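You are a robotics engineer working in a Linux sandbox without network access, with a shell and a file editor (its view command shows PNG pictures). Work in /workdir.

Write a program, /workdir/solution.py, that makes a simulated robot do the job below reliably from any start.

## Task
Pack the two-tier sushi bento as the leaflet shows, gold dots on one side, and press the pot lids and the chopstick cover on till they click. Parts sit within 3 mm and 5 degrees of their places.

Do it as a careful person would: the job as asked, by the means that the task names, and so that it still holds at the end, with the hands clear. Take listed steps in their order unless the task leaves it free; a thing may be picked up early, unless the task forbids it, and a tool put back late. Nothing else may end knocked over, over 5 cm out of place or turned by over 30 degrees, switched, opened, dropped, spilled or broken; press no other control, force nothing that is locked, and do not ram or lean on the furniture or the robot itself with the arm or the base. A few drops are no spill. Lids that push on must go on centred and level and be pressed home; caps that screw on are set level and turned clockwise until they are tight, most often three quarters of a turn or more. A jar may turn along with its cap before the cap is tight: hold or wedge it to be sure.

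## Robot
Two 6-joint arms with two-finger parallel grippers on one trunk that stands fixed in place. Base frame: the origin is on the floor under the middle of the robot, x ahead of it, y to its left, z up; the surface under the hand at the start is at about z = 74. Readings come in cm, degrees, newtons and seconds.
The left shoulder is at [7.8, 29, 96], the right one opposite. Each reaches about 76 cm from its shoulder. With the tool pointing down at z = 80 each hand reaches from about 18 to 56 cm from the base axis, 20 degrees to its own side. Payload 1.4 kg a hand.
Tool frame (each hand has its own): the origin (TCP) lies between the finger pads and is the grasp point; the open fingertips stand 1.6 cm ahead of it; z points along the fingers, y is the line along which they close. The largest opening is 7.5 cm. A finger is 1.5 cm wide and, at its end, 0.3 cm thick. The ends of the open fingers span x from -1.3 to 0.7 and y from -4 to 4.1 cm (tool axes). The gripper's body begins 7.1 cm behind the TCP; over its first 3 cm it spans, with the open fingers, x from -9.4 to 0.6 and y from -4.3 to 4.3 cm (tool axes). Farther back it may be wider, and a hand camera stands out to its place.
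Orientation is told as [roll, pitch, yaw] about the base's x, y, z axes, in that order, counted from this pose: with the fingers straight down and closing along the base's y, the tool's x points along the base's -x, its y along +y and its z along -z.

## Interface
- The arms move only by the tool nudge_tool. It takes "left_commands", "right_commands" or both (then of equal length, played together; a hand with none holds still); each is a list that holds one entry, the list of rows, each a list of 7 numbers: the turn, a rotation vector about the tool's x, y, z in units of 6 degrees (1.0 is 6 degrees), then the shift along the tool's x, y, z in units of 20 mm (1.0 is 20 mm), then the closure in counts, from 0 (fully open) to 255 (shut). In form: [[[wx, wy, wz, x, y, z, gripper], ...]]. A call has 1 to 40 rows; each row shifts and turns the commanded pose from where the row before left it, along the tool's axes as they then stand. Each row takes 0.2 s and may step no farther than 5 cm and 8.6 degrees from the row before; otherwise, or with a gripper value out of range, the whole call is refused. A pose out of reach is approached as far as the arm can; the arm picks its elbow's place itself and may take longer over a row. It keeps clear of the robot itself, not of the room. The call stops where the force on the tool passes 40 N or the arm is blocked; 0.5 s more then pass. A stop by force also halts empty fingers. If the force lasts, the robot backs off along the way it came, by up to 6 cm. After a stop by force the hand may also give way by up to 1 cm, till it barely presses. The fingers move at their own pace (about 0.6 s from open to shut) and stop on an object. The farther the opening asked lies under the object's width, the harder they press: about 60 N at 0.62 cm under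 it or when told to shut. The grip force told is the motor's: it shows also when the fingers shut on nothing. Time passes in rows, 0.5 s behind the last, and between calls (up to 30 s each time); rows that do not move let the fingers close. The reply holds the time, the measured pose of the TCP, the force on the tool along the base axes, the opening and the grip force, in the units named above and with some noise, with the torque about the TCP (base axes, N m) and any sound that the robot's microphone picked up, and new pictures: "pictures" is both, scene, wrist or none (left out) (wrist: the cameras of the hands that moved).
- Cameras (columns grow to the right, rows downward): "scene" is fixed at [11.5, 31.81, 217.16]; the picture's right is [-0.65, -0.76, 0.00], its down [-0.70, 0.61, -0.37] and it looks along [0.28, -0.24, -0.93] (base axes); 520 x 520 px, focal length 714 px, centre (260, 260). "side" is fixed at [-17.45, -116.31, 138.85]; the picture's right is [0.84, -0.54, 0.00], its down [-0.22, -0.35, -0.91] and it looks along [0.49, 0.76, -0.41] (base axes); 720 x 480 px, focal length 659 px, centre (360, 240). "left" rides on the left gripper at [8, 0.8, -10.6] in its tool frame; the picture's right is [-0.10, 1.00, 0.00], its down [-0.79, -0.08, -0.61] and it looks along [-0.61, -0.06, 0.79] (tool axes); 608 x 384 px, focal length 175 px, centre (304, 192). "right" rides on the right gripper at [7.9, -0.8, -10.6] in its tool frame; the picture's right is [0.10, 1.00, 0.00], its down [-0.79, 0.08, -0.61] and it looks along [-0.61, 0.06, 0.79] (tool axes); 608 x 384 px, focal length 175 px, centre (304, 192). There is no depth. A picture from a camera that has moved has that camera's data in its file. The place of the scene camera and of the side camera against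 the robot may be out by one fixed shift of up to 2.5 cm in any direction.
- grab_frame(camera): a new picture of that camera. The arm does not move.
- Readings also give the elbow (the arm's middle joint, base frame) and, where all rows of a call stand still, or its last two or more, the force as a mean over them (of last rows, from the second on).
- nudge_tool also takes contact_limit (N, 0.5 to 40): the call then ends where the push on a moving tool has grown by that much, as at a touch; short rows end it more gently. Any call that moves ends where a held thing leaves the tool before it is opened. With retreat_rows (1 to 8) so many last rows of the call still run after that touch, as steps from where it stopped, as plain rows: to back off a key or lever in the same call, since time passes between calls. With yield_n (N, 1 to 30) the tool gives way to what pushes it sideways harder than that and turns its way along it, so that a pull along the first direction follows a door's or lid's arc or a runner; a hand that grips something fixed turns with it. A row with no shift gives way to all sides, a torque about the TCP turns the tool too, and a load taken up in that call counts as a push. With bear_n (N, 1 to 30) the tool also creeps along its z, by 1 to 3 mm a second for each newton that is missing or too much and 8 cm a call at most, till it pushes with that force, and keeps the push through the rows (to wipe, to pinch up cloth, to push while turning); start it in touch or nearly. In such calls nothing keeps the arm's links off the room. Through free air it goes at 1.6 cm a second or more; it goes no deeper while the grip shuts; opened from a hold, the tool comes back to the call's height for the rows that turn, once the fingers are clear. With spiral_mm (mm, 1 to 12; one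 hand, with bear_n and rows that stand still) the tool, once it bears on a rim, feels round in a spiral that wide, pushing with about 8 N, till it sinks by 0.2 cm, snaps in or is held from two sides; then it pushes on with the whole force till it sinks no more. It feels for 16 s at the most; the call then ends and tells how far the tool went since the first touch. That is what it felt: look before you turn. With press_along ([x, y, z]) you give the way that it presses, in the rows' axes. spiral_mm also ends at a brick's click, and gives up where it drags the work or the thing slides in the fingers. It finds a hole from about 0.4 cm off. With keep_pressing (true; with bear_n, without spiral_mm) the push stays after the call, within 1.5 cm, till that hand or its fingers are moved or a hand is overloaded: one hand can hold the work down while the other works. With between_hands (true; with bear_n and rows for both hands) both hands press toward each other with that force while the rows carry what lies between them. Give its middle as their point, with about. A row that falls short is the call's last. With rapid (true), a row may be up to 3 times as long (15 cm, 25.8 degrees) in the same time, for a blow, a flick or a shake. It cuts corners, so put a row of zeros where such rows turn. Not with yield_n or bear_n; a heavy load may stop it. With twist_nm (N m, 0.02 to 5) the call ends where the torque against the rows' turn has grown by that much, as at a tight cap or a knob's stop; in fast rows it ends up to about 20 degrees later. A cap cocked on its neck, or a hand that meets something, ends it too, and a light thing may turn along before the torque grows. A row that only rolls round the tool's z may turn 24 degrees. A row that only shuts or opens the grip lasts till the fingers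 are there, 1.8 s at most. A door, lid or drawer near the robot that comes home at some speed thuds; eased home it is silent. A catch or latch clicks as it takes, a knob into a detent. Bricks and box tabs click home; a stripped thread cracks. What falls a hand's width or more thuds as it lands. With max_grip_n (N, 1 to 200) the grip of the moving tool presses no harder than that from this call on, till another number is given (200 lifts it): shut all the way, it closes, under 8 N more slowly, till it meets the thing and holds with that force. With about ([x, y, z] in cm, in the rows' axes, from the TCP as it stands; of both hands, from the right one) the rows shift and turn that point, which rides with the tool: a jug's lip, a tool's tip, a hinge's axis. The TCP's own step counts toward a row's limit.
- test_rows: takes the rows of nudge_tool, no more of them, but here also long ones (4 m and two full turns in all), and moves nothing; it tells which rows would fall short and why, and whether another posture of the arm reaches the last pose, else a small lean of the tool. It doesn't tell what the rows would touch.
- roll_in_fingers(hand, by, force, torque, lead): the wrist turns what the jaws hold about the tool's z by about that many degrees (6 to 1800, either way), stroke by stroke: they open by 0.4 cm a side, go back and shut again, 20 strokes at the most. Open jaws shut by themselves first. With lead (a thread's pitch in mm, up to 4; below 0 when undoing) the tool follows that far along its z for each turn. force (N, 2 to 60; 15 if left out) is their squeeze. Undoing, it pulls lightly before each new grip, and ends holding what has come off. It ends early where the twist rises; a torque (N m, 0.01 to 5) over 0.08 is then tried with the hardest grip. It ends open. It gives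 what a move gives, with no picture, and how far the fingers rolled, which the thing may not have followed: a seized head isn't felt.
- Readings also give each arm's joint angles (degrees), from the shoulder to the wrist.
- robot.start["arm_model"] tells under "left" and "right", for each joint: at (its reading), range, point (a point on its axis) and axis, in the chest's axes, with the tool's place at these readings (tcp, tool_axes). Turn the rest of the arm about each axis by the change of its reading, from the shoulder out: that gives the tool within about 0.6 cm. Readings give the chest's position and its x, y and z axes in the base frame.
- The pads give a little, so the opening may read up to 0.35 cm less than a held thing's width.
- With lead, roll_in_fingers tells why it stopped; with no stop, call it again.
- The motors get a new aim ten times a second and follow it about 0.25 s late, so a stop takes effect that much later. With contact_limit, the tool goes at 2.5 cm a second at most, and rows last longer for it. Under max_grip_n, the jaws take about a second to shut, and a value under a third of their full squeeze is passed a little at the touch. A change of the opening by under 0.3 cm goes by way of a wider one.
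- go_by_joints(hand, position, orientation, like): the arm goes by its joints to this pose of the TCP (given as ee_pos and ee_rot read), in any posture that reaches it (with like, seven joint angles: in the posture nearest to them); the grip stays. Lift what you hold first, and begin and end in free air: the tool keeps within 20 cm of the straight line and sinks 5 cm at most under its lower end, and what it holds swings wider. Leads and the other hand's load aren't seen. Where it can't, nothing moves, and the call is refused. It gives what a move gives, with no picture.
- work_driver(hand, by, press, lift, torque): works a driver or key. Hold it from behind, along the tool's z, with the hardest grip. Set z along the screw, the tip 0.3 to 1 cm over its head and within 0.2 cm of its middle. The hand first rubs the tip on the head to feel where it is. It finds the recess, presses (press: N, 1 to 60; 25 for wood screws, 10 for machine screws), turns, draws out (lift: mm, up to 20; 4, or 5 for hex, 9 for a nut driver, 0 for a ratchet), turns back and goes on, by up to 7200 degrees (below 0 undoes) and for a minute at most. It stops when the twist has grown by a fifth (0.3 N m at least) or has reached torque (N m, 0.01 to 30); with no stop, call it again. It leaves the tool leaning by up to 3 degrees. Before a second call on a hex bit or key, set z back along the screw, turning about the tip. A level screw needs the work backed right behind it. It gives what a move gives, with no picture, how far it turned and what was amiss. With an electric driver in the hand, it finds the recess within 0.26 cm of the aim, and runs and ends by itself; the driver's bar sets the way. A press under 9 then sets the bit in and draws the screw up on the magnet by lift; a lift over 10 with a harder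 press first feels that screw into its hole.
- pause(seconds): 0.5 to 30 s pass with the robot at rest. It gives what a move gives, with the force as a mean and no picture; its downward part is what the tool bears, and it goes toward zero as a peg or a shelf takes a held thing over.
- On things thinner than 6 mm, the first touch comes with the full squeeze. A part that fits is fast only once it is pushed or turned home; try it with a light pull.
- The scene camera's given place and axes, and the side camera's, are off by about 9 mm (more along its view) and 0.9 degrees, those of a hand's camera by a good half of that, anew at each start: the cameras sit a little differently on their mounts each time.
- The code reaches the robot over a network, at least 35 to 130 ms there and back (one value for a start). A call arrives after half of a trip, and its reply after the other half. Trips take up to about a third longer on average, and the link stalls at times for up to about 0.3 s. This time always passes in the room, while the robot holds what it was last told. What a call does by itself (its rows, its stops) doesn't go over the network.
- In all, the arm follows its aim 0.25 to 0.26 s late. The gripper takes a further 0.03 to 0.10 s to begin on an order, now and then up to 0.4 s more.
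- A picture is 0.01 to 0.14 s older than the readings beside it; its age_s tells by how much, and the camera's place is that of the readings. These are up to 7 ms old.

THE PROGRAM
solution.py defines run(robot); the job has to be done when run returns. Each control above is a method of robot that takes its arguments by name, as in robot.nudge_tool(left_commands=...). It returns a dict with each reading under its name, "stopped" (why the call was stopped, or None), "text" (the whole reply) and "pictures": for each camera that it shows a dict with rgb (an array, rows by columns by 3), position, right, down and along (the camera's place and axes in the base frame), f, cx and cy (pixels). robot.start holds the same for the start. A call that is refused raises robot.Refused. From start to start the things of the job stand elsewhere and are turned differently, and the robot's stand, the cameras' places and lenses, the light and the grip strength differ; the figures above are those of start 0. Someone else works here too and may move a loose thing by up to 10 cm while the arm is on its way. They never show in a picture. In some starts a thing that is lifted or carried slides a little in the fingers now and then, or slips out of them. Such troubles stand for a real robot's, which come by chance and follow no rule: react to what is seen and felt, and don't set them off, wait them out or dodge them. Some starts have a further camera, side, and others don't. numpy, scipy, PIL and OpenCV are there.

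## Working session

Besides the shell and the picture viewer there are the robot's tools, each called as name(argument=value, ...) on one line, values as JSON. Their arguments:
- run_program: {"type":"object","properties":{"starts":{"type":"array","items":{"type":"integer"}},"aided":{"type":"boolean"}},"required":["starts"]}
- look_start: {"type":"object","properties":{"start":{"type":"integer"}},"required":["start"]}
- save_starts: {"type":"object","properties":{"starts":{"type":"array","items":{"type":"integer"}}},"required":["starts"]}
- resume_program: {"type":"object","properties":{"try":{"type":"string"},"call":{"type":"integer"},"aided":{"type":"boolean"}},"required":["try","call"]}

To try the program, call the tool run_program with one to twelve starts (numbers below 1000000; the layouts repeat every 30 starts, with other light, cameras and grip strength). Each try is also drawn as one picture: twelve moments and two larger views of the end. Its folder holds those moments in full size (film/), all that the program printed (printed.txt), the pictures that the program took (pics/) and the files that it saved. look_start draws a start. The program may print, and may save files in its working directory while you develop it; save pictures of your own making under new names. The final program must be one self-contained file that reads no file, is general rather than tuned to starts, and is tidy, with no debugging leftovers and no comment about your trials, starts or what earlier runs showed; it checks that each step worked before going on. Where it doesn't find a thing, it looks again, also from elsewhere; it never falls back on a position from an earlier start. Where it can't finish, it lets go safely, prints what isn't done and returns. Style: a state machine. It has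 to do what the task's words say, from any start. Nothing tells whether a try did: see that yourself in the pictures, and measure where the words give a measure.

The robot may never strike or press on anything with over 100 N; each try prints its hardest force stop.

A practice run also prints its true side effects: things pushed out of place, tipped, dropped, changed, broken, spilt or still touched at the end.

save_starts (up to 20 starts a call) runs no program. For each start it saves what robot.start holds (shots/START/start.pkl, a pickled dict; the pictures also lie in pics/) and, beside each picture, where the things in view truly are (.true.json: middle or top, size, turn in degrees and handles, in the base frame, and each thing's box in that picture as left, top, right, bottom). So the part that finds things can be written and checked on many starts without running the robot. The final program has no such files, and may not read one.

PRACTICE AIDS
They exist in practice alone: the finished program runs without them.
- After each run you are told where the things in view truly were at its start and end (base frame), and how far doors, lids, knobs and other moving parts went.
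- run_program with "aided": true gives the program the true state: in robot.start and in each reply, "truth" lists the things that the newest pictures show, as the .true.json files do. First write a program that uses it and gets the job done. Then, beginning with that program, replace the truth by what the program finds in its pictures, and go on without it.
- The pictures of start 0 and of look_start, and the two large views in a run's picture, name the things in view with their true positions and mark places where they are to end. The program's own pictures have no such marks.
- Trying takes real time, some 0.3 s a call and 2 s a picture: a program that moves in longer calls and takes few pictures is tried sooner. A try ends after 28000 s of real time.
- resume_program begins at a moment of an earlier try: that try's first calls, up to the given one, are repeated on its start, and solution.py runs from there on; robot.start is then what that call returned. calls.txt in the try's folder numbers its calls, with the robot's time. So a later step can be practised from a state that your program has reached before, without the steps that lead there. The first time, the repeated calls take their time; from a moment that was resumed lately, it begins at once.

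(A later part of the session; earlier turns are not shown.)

```bash
cd /workdir && cat m/h_task.py
```

```text
# -------------------------------------------------------------------------------------- the job

# A step puts a part of some kind on its seat in the frame of the host. From the entry height over the
# seat on it is a close fit, with so much play along its x and y. A part with a push is pressed on with that force.
Step = namedtuple('Step', 'kind host seat entry play push', defaults=(0.0, (0.15, 0.15), 0.0))
# A move takes a part to a seat; with no host, that is a free spot from where another move can take it on.
Move = namedtuple('Move', 'cost arm grasp host seat')

UPPER_FLOOR = FOOT + FLOOR
STEPS = [
    *(Step(DIVIDER, BLACK_TIER, upright(x, 0, FLOOR, 90), 2.9, (0.2, 0.08)) for x in (SLOT_X, -SLOT_X)),
    *(Step(MAKI[filling], BLACK_TIER, shift(x, y, FLOOR))
      for filling, x in (('carrot', -CELL_X), ('avocado', 0), ('cabbage', CELL_X)) for y in (ROW_Y, -ROW_Y)),
    Step(RED_TIER, BLACK_TIER, shift(z=TIER_HEIGHT - FOOT), FOOT, (0.1, 0.1)),
    Step(DIVIDER, RED_TIER, upright(SLOT_X, 0, UPPER_FLOOR, 90), 2.9, (0.2, 0.08)),
    Step(CHILLI_POT, RED_TIER, shift(CELL_X, ROW_Y, UPPER_FLOOR), 0.5),
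    Step(PEANUT_POT, RED_TIER, shift(CELL_X, -ROW_Y, UPPER_FLOOR), 0.5),
    *(Step(POT_LID, pot, shift(z=1.3), 0.9, (0.1, 0.1), 25) for pot in (CHILLI_POT, PEANUT_POT)),
    Step(ROLL, RED_TIER, shift(-6.3, 0, UPPER_FLOOR)),
    Step(BALL, RED_TIER, shift(-0.6, 0, UPPER_FLOOR)),
    Step(LID, RED_TIER, shift(z=TIER_HEIGHT), FOOT, (0.1, 0.1)),
    *(Step(CHOPSTICK, LID, shift(0, y, CRADLE_BED), 1.2, (0.2, 0.2)) for y in (CRADLE_Y, -CRADLE_Y)),
    Step(COVER, LID, shift(z=PLATE_TOP), 1.6, (0.1, 0.1), 25),
]
NUDGES = np.array([(0, 0), (0, 0), (1, 0), (-1, 0), (0, 1), (0, -1), (1, 1), (-1, -1), (1, -1), (-1, 1), (2, 0), (-2, 0),
                   (0, 2), (0, -2)])
PATIENCE = 8


class State(Enum):
    SURVEY = auto()
    CHOOSE = auto()
    SEARCH = auto()
    LOCATE = auto()
    PLAN = auto()
    APPROACH = auto()
    GRASP = auto()
    CARRY = auto()
    SET_DOWN = auto()
    RELEASE = auto()
    PRESS = auto()
    CHECK = auto()
    INSPECT = auto()
    RECOVER = auto()
    FINISH = auto()
    DONE = auto()


class Job:
    """The state machine. Each state is a method that returns the next state."""

    def __init__(self, robot):
        self.robot, self.space = robot, Workspace(robot)
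        self.model = self.space.model
        self.placed, self.uncovered = [None] * len(STEPS), []
        self.troubles, self.redone = [[] for _ in STEPS], [0] * len(STEPS)
        self.index, self.part, self.move, self.origin = 0, None, None, None

    def run(self, state):
        while state is not State.DONE:
            state = checkpoint(self, state)  #D
            try:
                state = getattr(self, state.name.lower())()
            except (Trouble, self.robot.Refused) as trouble:
                log('TROUBLE', trouble)  #D
                self.troubles[self.index].append(str(trouble))
                count = len(self.troubles[self.index])
                state = State.DONE if state is State.FINISH else State.FINISH if count > PATIENCE else State.RECOVER

    @property
    def step(self):
        return STEPS[self.index]

    def parts(self, kind):
        return [part for part in self.model.parts if part.kind is kind]

    def seat(self, step):
        return self.parts(step.host)[0].world() @ step.seat

    def goal(self, offset=(0, 0)):
        """Where the present move is to leave the part."""
        return nearest_turn(self.part.kind.period, frame(self.move.host) @ self.move.seat @ shift(*offset), self.part.world())

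    def grip(self):
        """Where the tool has to be to grasp the part."""
        held = self.move.arm.pose() @ inverse(self.move.grasp.pose)
        return nearest_turn(self.part.kind.period, self.part.world(), held) @ self.move.grasp.pose

    def holding(self):
        """Whether the fingers stand as wide as the part."""
        return max(self.move.grasp.width - 0.6, 0.1) < self.move.arm.width < self.move.grasp.width + 0.6

    def sits(self, index, within):
        """Measures by sight whether the part of a step sits in its place."""
        step, part = STEPS[index], self.placed[index]
        host = self.parts(step.host)[0]
        if not self.space.identify(part, host):
            return False
        seat = nearest_turn(part.kind.period, self.seat(step), part.world())
        log('CHECK', part, step_of(inverse(seat) @ part.world()) * [1, 1, 1, 57, 57, 57])  #D
        if abs(miss(part.world(), seat)[1]) > 0.3 or lean_of(part.world()) > (1.5 if part.kind.large else 6):
            return False
        self.model.lay_flat(part, host, step.seat)
        aside, _, turned = miss(part.world(), nearest_turn(part.kind.period, self.seat(step), part.world()))
        log('  flat', step_of(inverse(self.seat(step)) @ part.world())[:2], '%.2f %.1f' % (aside, turned))  #D
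        compare(self.space, [part, host])  #D
        return aside < (0.45 if step.entry else within) and turned < 18 * within

    def undo(self, index):
        """Marks a step as still to be done."""
        self.index, self.placed[index] = index, None
        self.redone[index] += 1
        if self.redone[index] > 3:
            raise Trouble(f'the {self.step.kind.name} does not stay in its place')

    # States

    def survey(self):
        """Finds everything from above, and learns the errors of arms and cameras."""
        space = self.space
        space.look_from_above()
        space.find(LEAFLET, 1, [space.scene])
        dark = space.add(BLACK_TIER, min(space.candidates(LID, [space.scene], 2), key=lambda hit: abs(hit.y)))
        space.calibrate(space.right, dark, (BLACK_TIER, LID))
        space.register(dark)
        for kind in (LID if dark.kind is BLACK_TIER else BLACK_TIER, RED_TIER, COVER):
            for part in space.find(kind, 1, [space.scene] + space.recent):
                space.register(part)
        kinds = [step.kind for step in STEPS]
        for kind in sorted(dict.fromkeys(kinds), key=lambda kind: kind is CHOPSTICK):
            if kinds.count(kind) > len(self.parts(kind)):
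                space.find(kind, kinds.count(kind) - len(self.parts(kind)), [space.scene])
        snap(space, space.scene, space.overhead, [], [])  #D
        space.calibrate(space.left, dark, (dark.kind,))
        space.identify(self.parts(BLACK_TIER)[0])
        return State.CHOOSE

    def choose(self):
        """Takes up the first step that is not done, with the part for it that lies nearest to its seat."""
        if all(self.placed):
            return State.INSPECT if self.uncovered else State.FINISH
        self.index = self.placed.index(None)
        if self.step.kind.large and self.uncovered:
            return State.INSPECT
        loose = [part for part in self.parts(self.step.kind) if part not in self.placed]
        if not loose:
            return State.SEARCH
        self.part = min(loose, key=lambda part: miss(part.world(), self.seat(self.step))[0])
        return State.LOCATE

    def search(self):
        """Looks for a part that is not where it was."""
        space = self.space
        space.look_from_above()
        if not space.find(self.step.kind, 1, [space.scene]):
            raise Trouble(f'the {self.step.kind.name} is not to be found')
        return State.CHOOSE

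    def locate(self):
        if not self.space.identify(self.part):
            self.space.lose(self.part)
            raise Trouble(f'the {self.part} is not where it was')
        return State.PLAN

    def plan(self):
        """Chooses the arm and the grasp, and a spot to set the part down on the way if one move will not do."""
        space, part, seat = self.space, self.part, self.seat(self.step)
        moves = []
        for arm in space.arms:
            cost, grasp = space.best_grasp(arm, part, part.world(), seat)
            moves.append(Move(cost, arm, grasp, self.parts(self.step.host)[0], self.step.seat))
        self.move = min(moves, key=lambda move: move.cost)
        if self.move.cost > 4:
            for spot in space.free_spots(part, seat):
                onward = 3 + min(space.best_grasp(arm, part, spot, seat, self.move.cost)[0] for arm in space.arms)
                for arm in space.arms:
                    cost, grasp = space.best_grasp(arm, part, part.world(), spot, self.move.cost - onward)
                    if cost + onward < self.move.cost:
                        self.move = Move(cost + onward, arm, grasp, None, spot)
        if self.move.grasp is None:
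            raise Trouble(f'the {part} is out of reach')
        log('move', part, self.move.arm.side, '%.1f' % self.move.cost, self.move.host, step_of(self.move.grasp.pose @ DOWN) * [1, 1, 1, 57, 57, 57])  #D
        return State.APPROACH

    def approach(self):
        """Brings the open fingers about the part."""
        space, part, (_, arm, grasp, _, _) = self.space, self.part, self.move
        planned = space.effort(arm, part, part.world(), grasp, 1.6)[1]
        arm.opening = min(grasp.width + 1.6, WIDEST)
        space.travel(arm, space.hover(arm, planned))
        for height in (min(part.kind.height, 2.5) + 0.3, 0):
            if not space.look(arm, part)[0] or miss(self.grip(), planned)[0] > 2:
                raise Trouble(f'the {part} is not where it was')
            arm.settle(shift(z=miss(arm.pose(), self.grip())[1]) @ self.grip(), 0.15, 1.0)
            if not arm.descend(self.grip(), height):
                raise Trouble(f'the fingers met something on their way to the {part}')
        return State.GRASP

    def grasp(self):
        """Shuts the fingers, lifts the part a little and makes sure that it has come along."""
        space, part, (_, arm, grasp, _, _) = self.space, self.part, self.move
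        space.look(arm, part)
        arm.settle(self.grip(), 0.08, 0.15)
        arm.shut(part.kind.squeeze)
        log('width', arm.width, grasp.width, arm.reply[arm.side + '_gripper_force'])  #D
        if not self.holding():
            raise Trouble(f'the fingers missed the {part}')
        space.take_hold(arm, part, grasp)
        self.origin = part.world()
        arm.slide(shift(z=2.0) @ arm.pose(), 0.5)
        seen = space.look(arm, part)[0]
        if (seen is False and grasp.width < 1) or not self.holding():
            raise Trouble(f'the {part} has not come along')
        log('in hand', step_of(part.pose @ grasp.pose) * [1, 1, 1, 57, 57, 57])  #D
        return State.CARRY

    def carry(self):
        """Takes the part over its seat; a large one stays high, so that it does not hide its host."""
        space, part, (_, arm, grasp, host, seat) = self.space, self.part, self.move
        tool = space.effort(arm, part, frame(host) @ seat, grasp._replace(pose=inverse(part.pose)), 0.8)[1]
        if tool is None:
            tool = space.effort(arm, part, frame(host) @ seat, grasp, 0.8)[1]
        if tool is None:
            raise Trouble(f'the {part} cannot be set down as it is held')
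        space.travel(arm, space.hover(arm, tool, 7 if part.kind.large else 2))
        return State.SET_DOWN

    def watch(self):
        """Looks at the held part and its host, and tells how far the part is from its goal."""
        seen = self.space.look(self.move.arm, self.part, self.move.host)
        if not self.holding():
            raise Trouble(f'the {self.part} is not in the hand')
        if self.move.host and seen[1] is False:
            raise Trouble(f'the {self.move.host} is not where it was')
        return miss(self.part.world(), self.goal())

    def align(self, offset, height, within):
        """Brings the held part to this height over its seat, by sight; tells whether it got there."""
        arm, part = self.move.arm, self.part
        for _ in range(5):
            self.watch()
            tool = self.goal(offset) @ inverse(part.pose)
            aside, above, turned = miss(part.world(), self.goal(offset))
            log('  align %.2f: %.2f %.2f %.1f' % (height, aside, above, turned))  #D
            error, low = aside + turned * DEG * part.kind.radius / 3, above < height + 0.3
            if error < within and low:
                break
            if error > 0.3 and not low:
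                arm.settle(shift(z=above) @ tool, 0.15, 0.5)
            if not arm.descend(tool, height if above < height + 4 else height + 2):
                return False
            if above < height + 4:
                arm.settle(shift(z=height) @ tool, within * 0.6, 0.15)
            if error < 2 * within and low:
                break
        return True

    def set_down(self):
        """Aligns the part over its seat and lowers it; where it meets an edge it is lifted and tried a little aside."""
        (_, arm, _, host, seat), part = self.move, self.part
        entry, play = (self.step.entry, np.array(self.step.play)) if host else (0.0, np.array([0.3, 0.3]))
        for offset in NUDGES * play:
            if self.align(offset, entry + (0.5 if part.kind.radius > 6 else 0.35), 0.1 if host else 0.3):
                arm.descend(self.goal(offset) @ inverse(part.pose), entry - 0.2, 0.3)
                arm.descend(self.goal(offset) @ inverse(part.pose), -1.0)
            aside, height, turned = self.watch()
            log('  seated?', offset, step_of(inverse(self.goal()) @ part.world()) * [1, 1, 1, 57, 57, 57])  #D
            if self.step.push and host or height < (min(entry / 2 + 0.03, 0.6) if entry else 0.4 if host else 0.8):
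                break
            arm.slide(shift(z=max(entry - height, 0) + 0.8) @ arm.pose(), 0.5)
        else:
            raise Trouble(f'the {part} does not go in')
        if host and not entry:
            self.model.lay_flat(part, host, seat)
            for _ in range(3):
                aside, _, turned = miss(part.world(), self.goal())
                log('  shove %.2f %.1f' % (aside, turned))  #D
                if aside < 0.1 and turned < 2:
                    break
                arm.settle(shift(z=0.05) @ self.goal() @ inverse(part.pose), 0.06, 0.1)
                self.watch()
        return State.RELEASE

    def release(self):
        space, (_, arm, _, host, _) = self.space, self.move
        space.let_go(arm, host)
        arm.open(arm.width + 0.8)
        arm.slide(shift(z=2.0) @ arm.pose(), 0.5)
        space.lift(arm)
        if host is None:
            return State.LOCATE
        return State.PRESS if self.step.push else State.CHECK

    def press(self):
        """Presses the part home with the shut fingers."""
        space, part, arm = self.space, self.part, self.move.arm
        space.identify(part, self.move.host)
        log('before press', step_of(inverse(self.goal()) @ part.world()) * [1, 1, 1, 57, 57, 57])  #D
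        arm.shut(20)
        log('shut', arm.width)  #D
        top = part.world()[:3, 3] + part.kind.height * UP
        bearing = math.degrees(math.atan2(top[1] - arm.foot[1], top[0] - arm.foot[0]))
        for pitch in (0, 10, 20, 30):
            tool = upright(*top, bearing) @ turn('y', -pitch) @ DOWN @ shift(z=-1.6)
            if strain(arm.tool.angles_for(shift(z=2) @ tool)) < 1:
                break
        space.travel(arm, space.hover(arm, tool, 2))
        space.look(arm, self.move.host, part)
        tool[:3, 3] += part.world()[:3, 3] + part.kind.height * UP - top
        arm.descend(tool, 0.3)
        arm.settle(shift(z=0.3) @ tool, 0.08)
        arm.play([], 20, bear_n=self.step.push, press_along=[*map(float, -arm.pose()[2, :3])])
        log('pressed', miss(arm.pose(), tool), arm.reply[arm.side + '_force'], [l for l in arm.reply['text'].split('\n') if 'left' not in l])  #D
        arm.aim = arm.tool.reading
        arm.slide(shift(z=3) @ tool)
        return State.CHECK

    def check(self):
        """Accepts the step if its part sits well."""
        self.placed[self.index] = self.part
        if self.sits(self.index, 0.2 if self.redone[self.index] < 2 else 0.27) or self.step.push:
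            self.uncovered.append(self.index)
        else:
            self.undo(self.index)
        return State.CHOOSE

    def inspect(self):
        """Makes sure that the parts have stayed in their places, before they are covered."""
        while self.uncovered:
            index = self.uncovered.pop()
            if self.placed[index].family() == [self.placed[index]] and not self.sits(index, 0.27) and not STEPS[index].push:
                self.undo(index)
                break
        return State.CHOOSE

    def recover(self):
        """Gets the hands clear, and finds out from above what has moved."""
        space = self.space
        for arm in space.arms:
            if arm.held and not self.holding():
                space.lose(arm.held)
                arm.held = None
            if not arm.held and not arm.opening:
                arm.open(arm.width + 1.0)
            space.lift(arm)
        if len(self.troubles[self.index]) > 2:  #D
            return State.FINISH  #D
        space.look_from_above()
        for part in self.model.parts:
            if part.kind.large and part.parent is None and part.kind.outlines:
                space.register(part)
        if self.move and self.move.arm.held:
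            if self.move.host and not space.identify(self.move.host):
                raise Trouble(f'the {self.move.host} is not to be found')
            return State.CARRY
        return State.CHOOSE

    def finish(self):
        for arm in self.space.arms:
            if not arm.held:
                self.space.park(arm)
        if not all(self.placed):
            print('Not done:', self.step.kind.name, self.troubles[self.index])
        return State.DONE


def run(robot):
    Job(robot).run(State.SURVEY)
```

```bash
cd /workdir && cat m/g_space.py
```

```text
# -------------------------------------------------------------------------------- the work space

Grasp = namedtuple('Grasp', 'pose width cost')
SHELF = Body([box((-20, 16), (-45, 45), (TABLE, 88))])
WHOLE_TABLE = np.array([16.0, -95.0]), np.array([90.0, 55.0])
PITCHES = (15, 5, 25, -5, 33, 40, 46, 50, -15)


class Workspace:
    """The table with its parts, the arms and the cameras: looks, finds things and finds ways."""

    def __init__(self, robot):
        self.robot, self.model = robot, Model()
        self.arms = self.right, self.left = Arm(robot, self.model, 'right'), Arm(robot, self.model, 'left')
        picture = robot.start['pictures']['scene']
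        self.overhead = Node(self.model, None, camera_pose(picture), spread(1.8, 2.0, 1.0, 1.0))
        self.overhead_gain = colour_gain([picture])
        self.scene, self.recent = None, []

    # Room to move

    def gaps(self, body, pose, reach, ignore=(), hollows=True):
        """The gaps, up to reach, between a body at this pose and the things about it, with or
        without their hollows, and its height over the table."""
        corners = place(pose, body.corners)
        low, high = corners.min(0) - reach, corners.max(0) + reach
        gaps = [SHELF.gap(body, pose, reach)]
        for part in self.model.parts:
            at, margin = part.world(), 1.5 if part.kind is LEAFLET else 0.0
            near = (np.maximum(low - at[:3, 3], at[:3, 3] - high) < part.kind.radius + part.kind.height).all()
            if near and part not in ignore and not isinstance(part.parent, Tool):
                other = part.kind.body if hollows else part.kind.hull
                gaps.append(other.gap(body, inverse(at) @ pose, reach + margin) - margin)
        return np.array(gaps), low[2] + reach - TABLE

    def room(self, arm, pose, reach):
        """How much room, up to reach, the hand and what it holds have with the tool at this pose.
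        The height over the table counts half, as unknown things may lie there."""
        bodies = [(hand_body(round(max(arm.width, arm.opening), 1)), pose)]
        if arm.held:
            bodies.append((arm.held.kind.hull, pose @ arm.held.pose))
        gaps = [self.gaps(body, at, reach, hollows=False) for body, at in bodies]
        return min(min(between.min(), (above - 0.6) / 2) for between, above in gaps)

    def hover(self, arm, pose, least=3.0):
        """The lowest pose above this one that has room all round."""
        for height in np.arange(least, 14, 0.5):
            if self.room(arm, shift(z=height) @ pose, 1.4) >= 1.3:
                break
        return shift(z=height) @ pose

    def lift(self, arm):
        """Takes the hand straight up till it has room."""
        if self.room(arm, arm.pose(), 1.2) < 1.1:
            arm.slide(self.hover(arm, arm.pose(), 0.5), 0.7)

    def route(self, arm, end):
        """Joint angles by way of which the arm gets through free air to these. The farther it is
        from the start and from the end, the more room it keeps."""
        start = arm.tool.angles
        ends = [arm.tool.pose_at(q) for q in (start, end)]
        rooms = [self.room(arm, pose, 3.0) - 0.3 for pose in ends]

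        def free(q, growth):
            pose = arm.tool.pose_at(q)
            needs = [room + growth * (miss(pose, near)[0] + miss(pose, near)[2] / 8) for room, near in zip(rooms, ends)]
            return self.room(arm, pose, 2.6) >= min(2.5, *needs)

        for growth, pull, rise in product((0.3, 0.0), (0, 15, 30), (0, 2, 4, 7, 10, 14, 18)):
            height = min(pose[2, 3] for pose in ends) + rise
            above = [within_range(arm.tool.angles_for(shift(z=max(height - pose[2, 3], 0)) @ pose)) for pose in ends]
            middle = within_range((above[0] + above[1]) / 2 + pull * np.array([0, -1, 1.2, -0.2, 0, 0]))
            way = [start, above[0], middle, above[1], end]
            between = (q for a, b in zip(way, way[1:]) for q in np.linspace(a, b, 2 + int(np.abs(b - a).max() / 2))[1:])
            if all(free(q, growth) for q in between):
                log('  route', growth, pull, rise)  #D
                return way[1:]
        raise Trouble(f'no free way for the {arm.side} arm')

    def travel(self, arm, pose):
        for other in self.arms:
            if other is not arm:
                self.park(other)
        self.lift(arm)
        arm.swing(self.route(arm, within_range(arm.tool.angles_for(pose))))

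    def park(self, arm, angles=None):
        angles = REST[arm.side] if angles is None else angles
        if np.abs(arm.tool.angles - angles).max() > 5:
            self.lift(arm)
            arm.swing(self.route(arm, angles))

    # Looking

    def look(self, arm, *wanted):
        return self.observe(arm, arm.picture(), [part for part in wanted if part])

    def observe(self, arm, picture, wanted):
        """Corrects the model by the parts near a hand's camera, the wanted ones first. Tells for
        each of those what track tells."""
        view, model = arm.view(picture), self.model
        for part in model.parts:
            if part is arm.held:
                model.loosen(part, spread(0.05, 0.05, 0.6, 0.6))
            elif part in wanted or part in [each.base() for each in wanted]:
                model.loosen(part, spread(0.03, 0, 0, 0.2))
        results = [track(model, view, arm.camera, part) for part in wanted]
        for part in model.parts:
            middle = place(inverse(arm.camera.world()), part.world()[None, :3, 3])[0]
            if part not in wanted and middle[2] > 0 and norm(middle) < 18 + 1.5 * part.kind.radius and part.kind.outlines:
                match(model, view, arm.camera, part, 0.6)
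        view.pose = arm.camera.world()
        self.recent = self.recent[-5:] + [view]
        snap(self, view, arm.camera, wanted, results)  #D
        return results

    def viewpoint(self, arm, point, distance, spin=0.0, side=0.0):
        """A pose from which the hand's camera sees a point from about this far."""
        bearing = math.degrees(math.atan2(point[1] - arm.foot[1], point[0] - arm.foot[0]))
        choices = [(farther, tilt) for farther in (0, 3, 6, 10, 15, 22, 30) for tilt in (0, 12, 24, 36, 48)]
        for farther, tilt in sorted(choices, key=lambda choice: choice[0] + (choice[1] / 15) ** 2):
            sight = (distance + farther) * np.array([0.26, 0, -0.97]) + [-8, 0, 10.6]
            pose = upright(*point, bearing) @ turn('y', -tilt) @ turn('x', side) @ turn('z', spin) @ DOWN @ shift(*sight)
            if np.isfinite(strain(arm.tool.angles_for(pose))) and self.room(arm, pose, 3.0) >= 2.4:
                return pose
        return None

    def nearest_arm(self, point):
        return min(self.arms, key=lambda arm: norm(point[:2] - arm.foot))

    def look_from_above(self):
        for arm in self.arms:
            self.park(arm, ASIDE)
        picture = self.robot.grab_frame(camera='scene')['pictures']['scene']
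        self.scene = View(picture, self.overhead_gain, self.overhead.world())

    def calibrate(self, arm, part, kinds):
        """Learns an arm's errors, and its camera's mount and colours, from views of a large part;
        they also tell which of these kinds it is."""
        shots = []
        for distance, spin, side in ((27, 0, 0), (25, 30, 8), (22, 70, 0), (20, 15, -10), (23, -30, 8), (21, -70, 0),
                                     (19, -15, -8), (25, 0, 15)):
            pose = self.viewpoint(arm, part.world()[:3, 3] + 2 * UP, distance, spin, side)
            if pose is not None:
                self.travel(arm, pose)
                shots.append((arm.picture(), arm.reply))
        if len(shots) < 4:
            raise Trouble(f'the {arm.side} camera cannot get near the {part}')
        self.learn(arm, part, kinds, shots)

    def learn(self, arm, part, kinds, shots):
        self.model.loosen(part, spread(3, 0, 0, 5))
        pictures = [picture for picture, _ in shots]
        arm.gain = colour_gain(pictures)
        if not fit_fingers(self.model, pictures, arm.gain, arm.camera, arm.width):
            raise Trouble(f'the {arm.side} camera does not see its fingers')
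        results = {kind: [] for kind in kinds}
        for picture, reply in shots:
            arm.take(reply)
            for part.kind in kinds:
                results[part.kind].append(measure(self.model, arm.view(picture), arm.camera, part))
        scores = {kind: np.mean([fit.share / (1 + surprise / 25) for fit, surprise in results[kind]]) for kind in kinds}
        part.kind = max(kinds, key=scores.get)
        log('scores', arm.side, [(kind.name, round(score, 2)) for kind, score in scores.items()])  #D
        if scores[part.kind] < 0.4:
            raise Trouble(f'the {arm.side} camera does not make out the {part}')
        steps = np.array([fit.step for fit, _ in results[part.kind]]) / spread(1, 1, 3, 3)
        for k in np.argsort(norm(steps - np.median(steps, 0))):
            arm.take(shots[k][1])
            view = arm.view(pictures[k])
            track(self.model, view, arm.camera, part)
            view.pose = arm.camera.world()
            self.recent = self.recent[-7:] + [view]
            snap(self, view, arm.camera, [part], [])  #D
        arm.take(shots[-1][1])
        log('errors', arm.side, arm.tool.errors)  #D

    # Finding things

    def candidates(self, kind, views, count=1):
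        """The best places for a part of this kind in what the known parts leave free of the views."""
        self.scene.pose = self.overhead.world()
        yaws = np.arange(-125, -54, 2.5) if kind is LEAFLET else np.arange(0, 180, 3) if kind.radius > 6 else None
        low = np.maximum(WHOLE_TABLE[0], (28, -99) if kind.radius > 11 else -99)
        return search([view.without(self.model.parts) for view in views], kind, rest_height(kind), low, WHOLE_TABLE[1], yaws, count)

    def add(self, kind, hit):
        log('found', kind.name, np.array(hit))  #D
        return Part(self.model, kind, upright(hit.x, hit.y, rest_height(kind), hit.yaw),
                    rest_spread(kind) + spread(2.5 if kind.large else 0.5, 0, 0, 0))

    def register(self, part):
        """Corrects the overhead camera and a large part by each other."""
        track(self.model, self.scene, self.overhead, part)

    def lose(self, part):
        self.model.parts.remove(part)

    def find(self, kind, count, views):
        """Adds up to so many parts of a kind to the model."""
        return [self.add(kind, hit) for hit in self.candidates(kind, views, count) if hit.score > 0.15]

    def identify(self, part, host=None):
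        """Takes a close look at a part, from both sides if that is needed to tell which way round it lies."""
        for side, spin in ((0, 0), (1, 0), (-1, 0), (1, 40), (-1, -40), (1, -40), (-1, 40)):
            point = place(part.world(), np.array([[0, side * part.kind.radius, part.kind.height / 2]]))[0]
            arm = self.nearest_arm(point)
            self.lift(arm)
            if not arm.held:
                arm.opening = WIDEST
            pose = self.viewpoint(arm, point, 15 + part.kind.height, spin)
            if pose is None:
                continue
            self.travel(arm, pose)
            seen = self.look(arm, host, part)[-1]
            if seen is False:
                return False
            if seen and (part.kind.mark is None or part.facing > 0.9):
                return True
        return False

    def free_spots(self, part, seat):
        """Poses on bare table in which a part can be set down on its way to a seat."""
        self.look_from_above()
        xs, ys = (np.arange(a, b, 0.5, np.float32) for a, b in zip(*WHOLE_TABLE))
        bare = ground_map([self.scene], ('table', 'sheen'), [TABLE], xs, ys)[0]
        bare = (cv2.medianBlur(bare, 3) > 0.5).astype(np.uint8)
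        inside, plans = np.zeros_like(bare), []
        for other in self.model.parts:
            plans.append(((place(other.world(), other.kind.body.corners)[:, :2] - WHOLE_TABLE[0]) * 2).astype(np.int32))
            cv2.fillConvexPoly(bare, cv2.convexHull(plans[-1]), int(other is part))
        cv2.fillConvexPoly(inside, cv2.convexHull(np.vstack(plans)), 1)
        room = cv2.distanceTransform(bare * inside, cv2.DIST_L2, 5) / 2
        grid = np.stack(np.meshgrid(xs, ys), -1)
        feet = [self.nearest_arm(pose[:3, 3]).foot for pose in (part.world(), seat)]
        cost = np.maximum(*(np.abs(norm(grid - foot) - 42) for foot in feet)) + 4 * np.maximum(part.kind.radius + 3 - room, 0)
        cost[room < part.kind.radius + 0.8] = np.inf
        spots = []
        for _ in range(4):
            spot = grid.reshape(-1, 2)[cost.argmin()]
            if np.isfinite(cost.min()):
                spots += [upright(*spot, TABLE, yaw) for yaw in np.arange(0, part.kind.period or 1, 30)]
            cost[norm(grid - spot) < 5] = np.inf
        return spots

    # Holding

    def take_hold(self, arm, part, grasp):
        """Fixes a part to a hand whose fingers have shut on it and so have centred it."""
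        part.spin(yaw_of(inverse(part.world()) @ nearest_turn(part.kind.period, part.world(), arm.pose() @ inverse(grasp.pose))))
        self.model.hand_over(part, arm.tool)
        part.pose = pose_of(step_of(part.pose @ grasp.pose) * [1, 0, 1, 0, 1, 0]) @ inverse(grasp.pose)
        self.model.loosen(part, spread(0.06, 0.06, 1.5, 1.5))
        arm.held = part

    def let_go(self, arm, host):
        self.model.hand_over(arm.held, host)
        self.model.loosen(arm.held, spread(0.15, 0.15, 2, 2))
        arm.held = None

    # Planning

    def effort(self, arm, part, pose, grasp, spare, limit=np.inf):
        """The least cost, and the tool's pose for it, of holding a part so at this pose, in any
        turn that leaves the part as it is. spare is how much wider than the part the fingers open."""
        tools = pose @ part.kind.turns @ grasp.pose
        costs = (strain(arm.tool.angles_for(tools)) + strain(arm.tool.angles_for(shift(z=4.5) @ tools))) / 2
        best = limit, None
        for k in np.argsort(costs):
            if costs[k] >= best[0]:
                break
            ignore = () if np.allclose(pose, part.world()) else (part,)
            gaps, above = self.gaps(hand_body(round(min(grasp.width + spare, WIDEST), 1)), tools[k], 0.6, ignore)
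            cost = costs[k] + 4 * np.square(1 - gaps / 0.6).sum()
            if gaps.min() > 0.08 and above > 0.08 and cost < best[0]:
                best = cost, tools[k]
        return best if best[1] is not None else (np.inf, None)

    def best_grasp(self, arm, part, start, end, limit=np.inf):
        """The cost and the grasp with which an arm best takes a part from one pose to another."""
        best = limit, None
        for grip in part.kind.grips:
            for pitch in PITCHES:
                pose = upright(*grip.point, grip.heading) @ turn('y', -pitch) @ DOWN @ shift(z=-PINCH)
                grasp = Grasp(pose, grip.width, grip.cost + ((pitch - 12) / 28) ** 2)
                cost = grasp.cost
                for at, spare in ((start, 1.6), (end, 0.8)):
                    if cost < best[0]:
                        cost += self.effort(arm, part, at, grasp, spare, best[0] - cost)[0]
                if cost < best[0]:
                    best = cost, grasp
        return best if best[1] else (np.inf, None)
```

```bash
cd /workdir && cat m/f_sight.py m/a_geometry.py
```

```text
# ------------------------------------------------------------------------- keeping track by sight

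def rest_spread(kind):
    """How well the pose of a part is known that was found lying about; food may lie on a mat or on its edge."""
    if kind in (*MAKI.values(), ROLL, BALL):
        return spread(0.5, 0.3, 8, 8)
    if kind in (DIVIDER, CHOPSTICK):
        return spread(0.5, 0.1, 1.5, 4)
    return spread(0.5, 0.03, 0.2, 4)


def rest_height(kind):
    return TABLE + {DIVIDER: 0.4, CHOPSTICK: 1.2}.get(kind, 0.3 if kind in (*MAKI.values(), ROLL, BALL) else 0.0)


def measure(model, view, camera, part, members=None):
    """Fits the outlines of a part, or of some that move with it, and tells how surprising the result is."""
    relative, _, prior = model.relation(part, camera)
    doubt = math.sqrt(np.trace(prior[:3, :3]) / 2)
    blur = doubt * view.focal / norm(relative[:3, 3])
    start, view.pose, pose = np.zeros(6), camera.world(), part.world()
    if blur > 4 and lean_of(pose) < 25:
        turned = min(3 * math.sqrt(prior[5, 5]) / DEG, part.kind.period / 2)
        yaws = yaw_of(pose) + np.linspace(-turned, turned, 1 + 2 * int(turned * part.kind.radius / 40))
        rivals = [other for other in model.parts if other.kind is part.kind and other is not part]
        reach = min([3 * doubt] + [norm(other.world()[:2, 3] - pose[:2, 3]) / 2 for other in rivals])
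        hit = search([view], part.kind, pose[2, 3], pose[:2, 3] - reach, pose[:2, 3] + reach,
                     yaws if len(yaws) > 1 else [yaw_of(pose)])[0]
        if hit.score > 0.25:
            found = upright(hit.x, hit.y, pose[2, 3], hit.yaw) @ turn('z', -yaw_of(pose)) @ shift(*-pose[:3, 3]) @ pose
            start = step_of(inverse(pose) @ found)
    fit = model.fit(view, camera, part, members or [part], start, (9, 6, 4, 3, 2) if blur > 2 else (5, 3, 2))
    surprise = fit.step @ np.linalg.solve(prior, fit.step)
    log('    match', part, fit.seen, '%.2f' % fit.share, 'chi %.0f' % surprise, 'blur %.1f' % blur, fit.step * [1, 1, 1, 57, 57, 57])  #D
    return fit, surprise


def match(model, view, camera, part, least=0.5, members=None):
    """Corrects the model by a part's outlines in a view. Tells whether they are where the model
    allows, or gives None if too little of them is in sight."""
    fit, surprise = measure(model, view, camera, part, members)
    if fit.seen < 15:
        return None
    if fit.share < least or surprise > 25:
        return False
    model.absorb(part, camera, fit)
    read_mark(model, view, camera, part)
    return True


def follow(model, view, camera, part):
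    """Finds a part again that has been pushed, with all that rides on it, or has slid in the fingers."""
    held, members = isinstance(part.parent, Tool), part.family()
    top = max(members, key=lambda each: (each.kind.large, each.world()[2, 3])) if part.kind.large else part
    for size in (0.4, 1.5) if held else (0.4, 1.5, 4.0):
        covariance = model.covariance.copy()
        lean = min(10 * size, 15) if held or not part.kind.large else 2 if part.parent else 0
        model.loosen(part, spread(size, size if held else 0.3 if lean else 0, lean, 25 * size / part.kind.radius))
        if match(model, view, camera, top, 0.6, members):
            return True
        model.covariance = covariance
    return False


def track(model, view, camera, part):
    """Like match, but allows that the part, or the stack that it belongs to, has moved."""
    result = match(model, view, camera, part)
    if result is False and part.base() is not part and follow(model, view, camera, part.base()):
        result = match(model, view, camera, part)
    return follow(model, view, camera, part) if result is False else result


def read_mark(model, view, camera, part):
    """Gathers evidence on which way round a part lies, and turns it in the model if need be."""
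    mark, view.pose = part.kind.mark, camera.world()
    if mark is None:
        return
    for sense in (1, -1):
        pose = part.world() @ turn('z', 90 - 90 * sense)
        points = place(pose, mark.points)
        sight = view.pose[:3, 3] - points.mean(0)
        pixels = view.project(points)[None]
        sharp = sight @ pose[:3, :3] @ mark.facing / norm(sight) ** 2 * view.focal > 3
        if sharp and sample(view.clear, pixels).min() > 0.99 and model.visible(part, view.pose[:3, 3], points).all():
            part.facing += sense * np.clip(sample(view.shows(mark.colours), pixels).mean() * 3 - 1, -1, 1)
    if part.facing < 0:
        part.spin(180)
        part.facing *= -1
"""Packs the two-tier sushi bento as the leaflet shows.

The program keeps a model of the table: every part has a pose with an uncertainty, and so have the
arms' joint errors and the cameras' mounts. Each picture corrects that model through the outlines of
the parts. A state machine takes the leaflet's steps in order; for each one it looks, plans a grasp,
carries the part, aligns it by sight, sets it in and checks the result.

Lengths are in cm and angles in degrees, but for rotation vectors, which are in radians.
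"""
import copy
import math
from collections import namedtuple
from enum import Enum, auto
from functools import lru_cache
from itertools import product

import cv2
import numpy as np
from scipy.spatial import ConvexHull
from scipy.spatial.transform import Rotation

TABLE = 74.0
DEG = math.pi / 180
UP = np.array([0.0, 0.0, 1.0])


# ---------------------------------------------------------------------------------------- poses

def shift(x=0.0, y=0.0, z=0.0):
    pose = np.eye(4)
    pose[:3, 3] = x, y, z
    return pose


def turn(axis, degrees):
    """The pose that turns about 'x', 'y' or 'z'; an array of angles gives an array of poses."""
    angle = np.radians(degrees)
    i, j = {'x': (1, 2), 'y': (2, 0), 'z': (0, 1)}[axis]
    pose = np.tile(np.eye(4), np.shape(angle) + (1, 1))
    pose[..., i, i] = pose[..., j, j] = np.cos(angle)
    pose[..., j, i] = np.sin(angle)
    pose[..., i, j] = -np.sin(angle)
    return pose


def upright(x, y, z, yaw=0.0):
    return shift(x, y, z) @ turn('z', yaw)


def pose_of(step):
    """The pose of a step: a shift followed by a rotation vector."""
    pose = shift(*step[:3])
    pose[:3, :3] = cv2.Rodrigues(np.array(step[3:], float))[0]
    return pose


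def step_of(pose):
    return np.r_[pose[:3, 3], Rotation.from_matrix(pose[:3, :3]).as_rotvec()]


def inverse(pose):
    result = np.zeros_like(pose)
    result[..., :3, :3] = np.swapaxes(pose[..., :3, :3], -1, -2)
    result[..., :3, 3:] = -result[..., :3, :3] @ pose[..., :3, 3:]
    result[..., 3, 3] = 1
    return result


def place(pose, points):
    """Points given in the pose's frame, in the frame that the pose is given in."""
    return points @ np.swapaxes(pose[..., :3, :3], -1, -2) + pose[..., None, :3, 3]


def adjoint(pose):
    """Carries a small step from the pose's own axes to the outer ones."""
    result = np.zeros((6, 6))
    result[:3, :3] = result[3:, 3:] = pose[:3, :3]
    result[:3, 3:] = np.cross(pose[:3, 3], pose[:3, :3].T).T
    return result


def yaw_of(pose):
    return math.degrees(math.atan2(pose[1, 0] - pose[0, 1], pose[0, 0] + pose[1, 1]))


def lean_of(pose):
    return math.degrees(math.acos(np.clip(pose[2, 2], -1, 1)))


def wrap(angle, period=360):
    return (angle + period / 2) % period - period / 2


def norm(vectors):
    return np.linalg.norm(vectors, axis=-1)


def spread(along, up, lean, yaw):
    """Standard deviations of a pose: sideways, upward, in lean and in yaw."""
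    return np.array([along, along, up, lean * DEG, lean * DEG, yaw * DEG])


# ----------------------------------------------------------------------------------- kinematics

DOWN = turn('y', 180)
SHOULDER_OUT, SHOULDER_HEIGHT = 2.0, 96.0
UPPER_ARM, FOREARM, WRIST = 26.4, 25.224, 7.39
HAND = np.array([4.4, 0.0, 16.64])
JOINT_LOW, JOINT_HIGH = np.array([-110, -60, 5, -72, -86, -117]), np.array([110, 116, 150, 100.5, 86, 117])
JOINT_SPARE = np.array([0, 2, 9, 2, 5, 5])


def forward(foot, q):
    """The tool's pose at joint angles q, and the step that a turn of each joint gives."""
    links = [(shift(*foot, SHOULDER_HEIGHT), 'z', q[0]), (shift(SHOULDER_OUT), 'y', q[1]),
             (shift(z=UPPER_ARM), 'y', q[2]), (shift(z=FOREARM), 'y', q[3]),
             (shift(z=WRIST) @ DOWN, 'x', q[4]), (np.eye(4), 'z', q[5])]
    pose, twists = np.eye(4), []
    for link, axis, angle in links:
        pose = pose @ link @ turn(axis, angle)
        direction = pose[:3, 'xyz'.index(axis)]
        twists.append(np.r_[np.cross(pose[:3, 3], direction), direction])
    return pose @ DOWN @ shift(*HAND), np.array(twists).T


def backward(foot, pose):
    """The joint angles for a pose of the tool, or for an array of poses; out of reach, the elbow is straight."""
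    wrist = pose[..., :3, 3] - pose[..., :3, :3] @ HAND
    dx, dy = wrist[..., 0] - foot[0], wrist[..., 1] - foot[1]
    azimuth = np.degrees(np.arctan2(dy, dx))
    local = turn('z', -azimuth) @ pose
    tilt = np.degrees(np.arctan2(local[..., 0, 2], -local[..., 2, 2]))
    side = np.degrees(np.arcsin(np.clip(local[..., 1, 2], -1, 1)))
    rest = turn('x', -side) @ turn('y', tilt) @ local @ DOWN
    spin = np.degrees(np.arctan2(rest[..., 1, 0], rest[..., 0, 0]))
    out = np.hypot(dx, dy) - SHOULDER_OUT - WRIST * np.sin(tilt * DEG)
    up = wrist[..., 2] - SHOULDER_HEIGHT + WRIST * np.cos(tilt * DEG)
    elbow = np.arccos(np.clip((out ** 2 + up ** 2 - UPPER_ARM ** 2 - FOREARM ** 2) / (2 * UPPER_ARM * FOREARM), -1, 1))
    shoulder = np.arctan2(out, up) - np.arctan2(FOREARM * np.sin(elbow), UPPER_ARM + FOREARM * np.cos(elbow))
    return np.stack([azimuth, shoulder / DEG, elbow / DEG, 180 - tilt - (shoulder + elbow) / DEG, side, spin], -1)


def within_range(q):
    return np.clip(q, JOINT_LOW + JOINT_SPARE / 2, JOINT_HIGH - JOINT_SPARE / 2)


def strain(q):
    """How awkward joint angles are: infinite near their limits."""
    cost = (np.maximum(50 - q[..., 2], 0) / 30) ** 2 + (q[..., 4] / 45) ** 2 + (q[..., 5] / 110) ** 4
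    return np.where(((q > JOINT_LOW + JOINT_SPARE) & (q < JOINT_HIGH - JOINT_SPARE)).all(-1), cost, np.inf)


# --------------------------------------------------------------------------------------- solids

class Solid:
    """The convex hull of some points."""

    def __init__(self, points):
        hull = ConvexHull(points)
        self.points = hull.points[hull.vertices]
        self.centre = self.points.mean(0)
        self.planes = np.unique(hull.equations.round(5) + 0.0, axis=0)
        edges = [(np.delete(corners, k), face, other)
                 for face, corners in enumerate(hull.simplices) for k, other in enumerate(hull.neighbors[face])
                 if face < other and hull.equations[face, :3] @ hull.equations[other, :3] < 0.99999]
        self.edges = np.array([hull.points[ends] for ends, _, _ in edges])
        self.sides = np.array([hull.equations[[face, other]] for _, face, other in edges])

    def silhouette(self, eye):
        facing = self.sides[..., :3] @ eye + self.sides[..., 3] > 0
        return self.edges[facing[:, 0] != facing[:, 1]]

    def hides(self, eye, points, margin):
        """Which of the points it covers, seen from the eye."""
        start = self.planes[:, :3] @ eye + self.planes[:, 3] - margin
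        slope = (points - eye) @ self.planes[:, :3].T
        crossing = -start / np.where(np.abs(slope) < 1e-9, 1e-9, slope)
        enter = np.where(slope < 0, crossing, 0).max(1)
        return enter < np.where(slope < 0, 1, crossing).min(1).clip(max=1)


class Body:
    """Several solids as one, with points along their edges."""

    def __init__(self, solids):
        edges = np.vstack([solid.edges for solid in solids])
        points = np.vstack([np.linspace(a, b, 2 + int(norm(b - a) / 0.4)) for a, b in edges])
        self.points = points[np.unique((points / 0.15).round(), axis=0, return_index=True)[1]]
        self.corners = np.vstack([solid.points for solid in solids])
        self.planes = np.vstack([solid.planes for solid in solids])
        self.starts = np.cumsum([0] + [len(solid.planes) for solid in solids[:-1]])
        self.low, self.high = self.corners.min(0), self.corners.max(0)

    def distance(self, points, reach):
        """The distance of the nearest point, up to reach; below zero inside."""
        near = points[((points > self.low - reach) & (points < self.high + reach)).all(1)]
        if not len(near):
            return reach
        sides = near @ self.planes[:, :3].T + self.planes[:, 3]
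        return min(reach, np.maximum.reduceat(sides, self.starts, axis=1).min())

    def gap(self, other, relative, reach):
        """The gap, up to reach, to another body that has this pose in the body's frame."""
        corners = place(relative, other.corners)
        if (corners.min(0) > self.high + reach).any() or (corners.max(0) < self.low - reach).any():
            return reach
        return min(self.distance(place(relative, other.points), reach),
                   other.distance(place(inverse(relative), self.points), reach))


def rectangle(length, width, x=0.0, y=0.0):
    return np.array([[-1, -1], [1, -1], [1, 1], [-1, 1]]) * [length / 2, width / 2] + [x, y]


def circle(radius, x=0.0, y=0.0, corners=24):
    angle = np.arange(corners) * 2 * math.pi / corners
    return np.c_[np.cos(angle), np.sin(angle)] * radius * (1 + 3.3 / corners ** 2) + [x, y]


def rounded(polygon, radius, corners=16):
    """A convex polygon grown by a radius."""
    points = (np.asarray(polygon)[:, None] + circle(radius, corners=corners)).reshape(-1, 2)
    return points[ConvexHull(points).vertices]


def layers(*levels):
    """The solid through outlines at several heights."""
    return Solid(np.vstack([np.c_[outline, np.full(len(outline), z)] for outline, z in levels]))


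def prism(outline, bottom, top):
    return layers((outline, bottom), (outline, top))


def box(xs, ys, zs):
    return Solid(np.array([[x, y, z] for x in xs for y in ys for z in zs], float))


def moved(solid, pose):
    return Solid(place(pose, solid.points))
```

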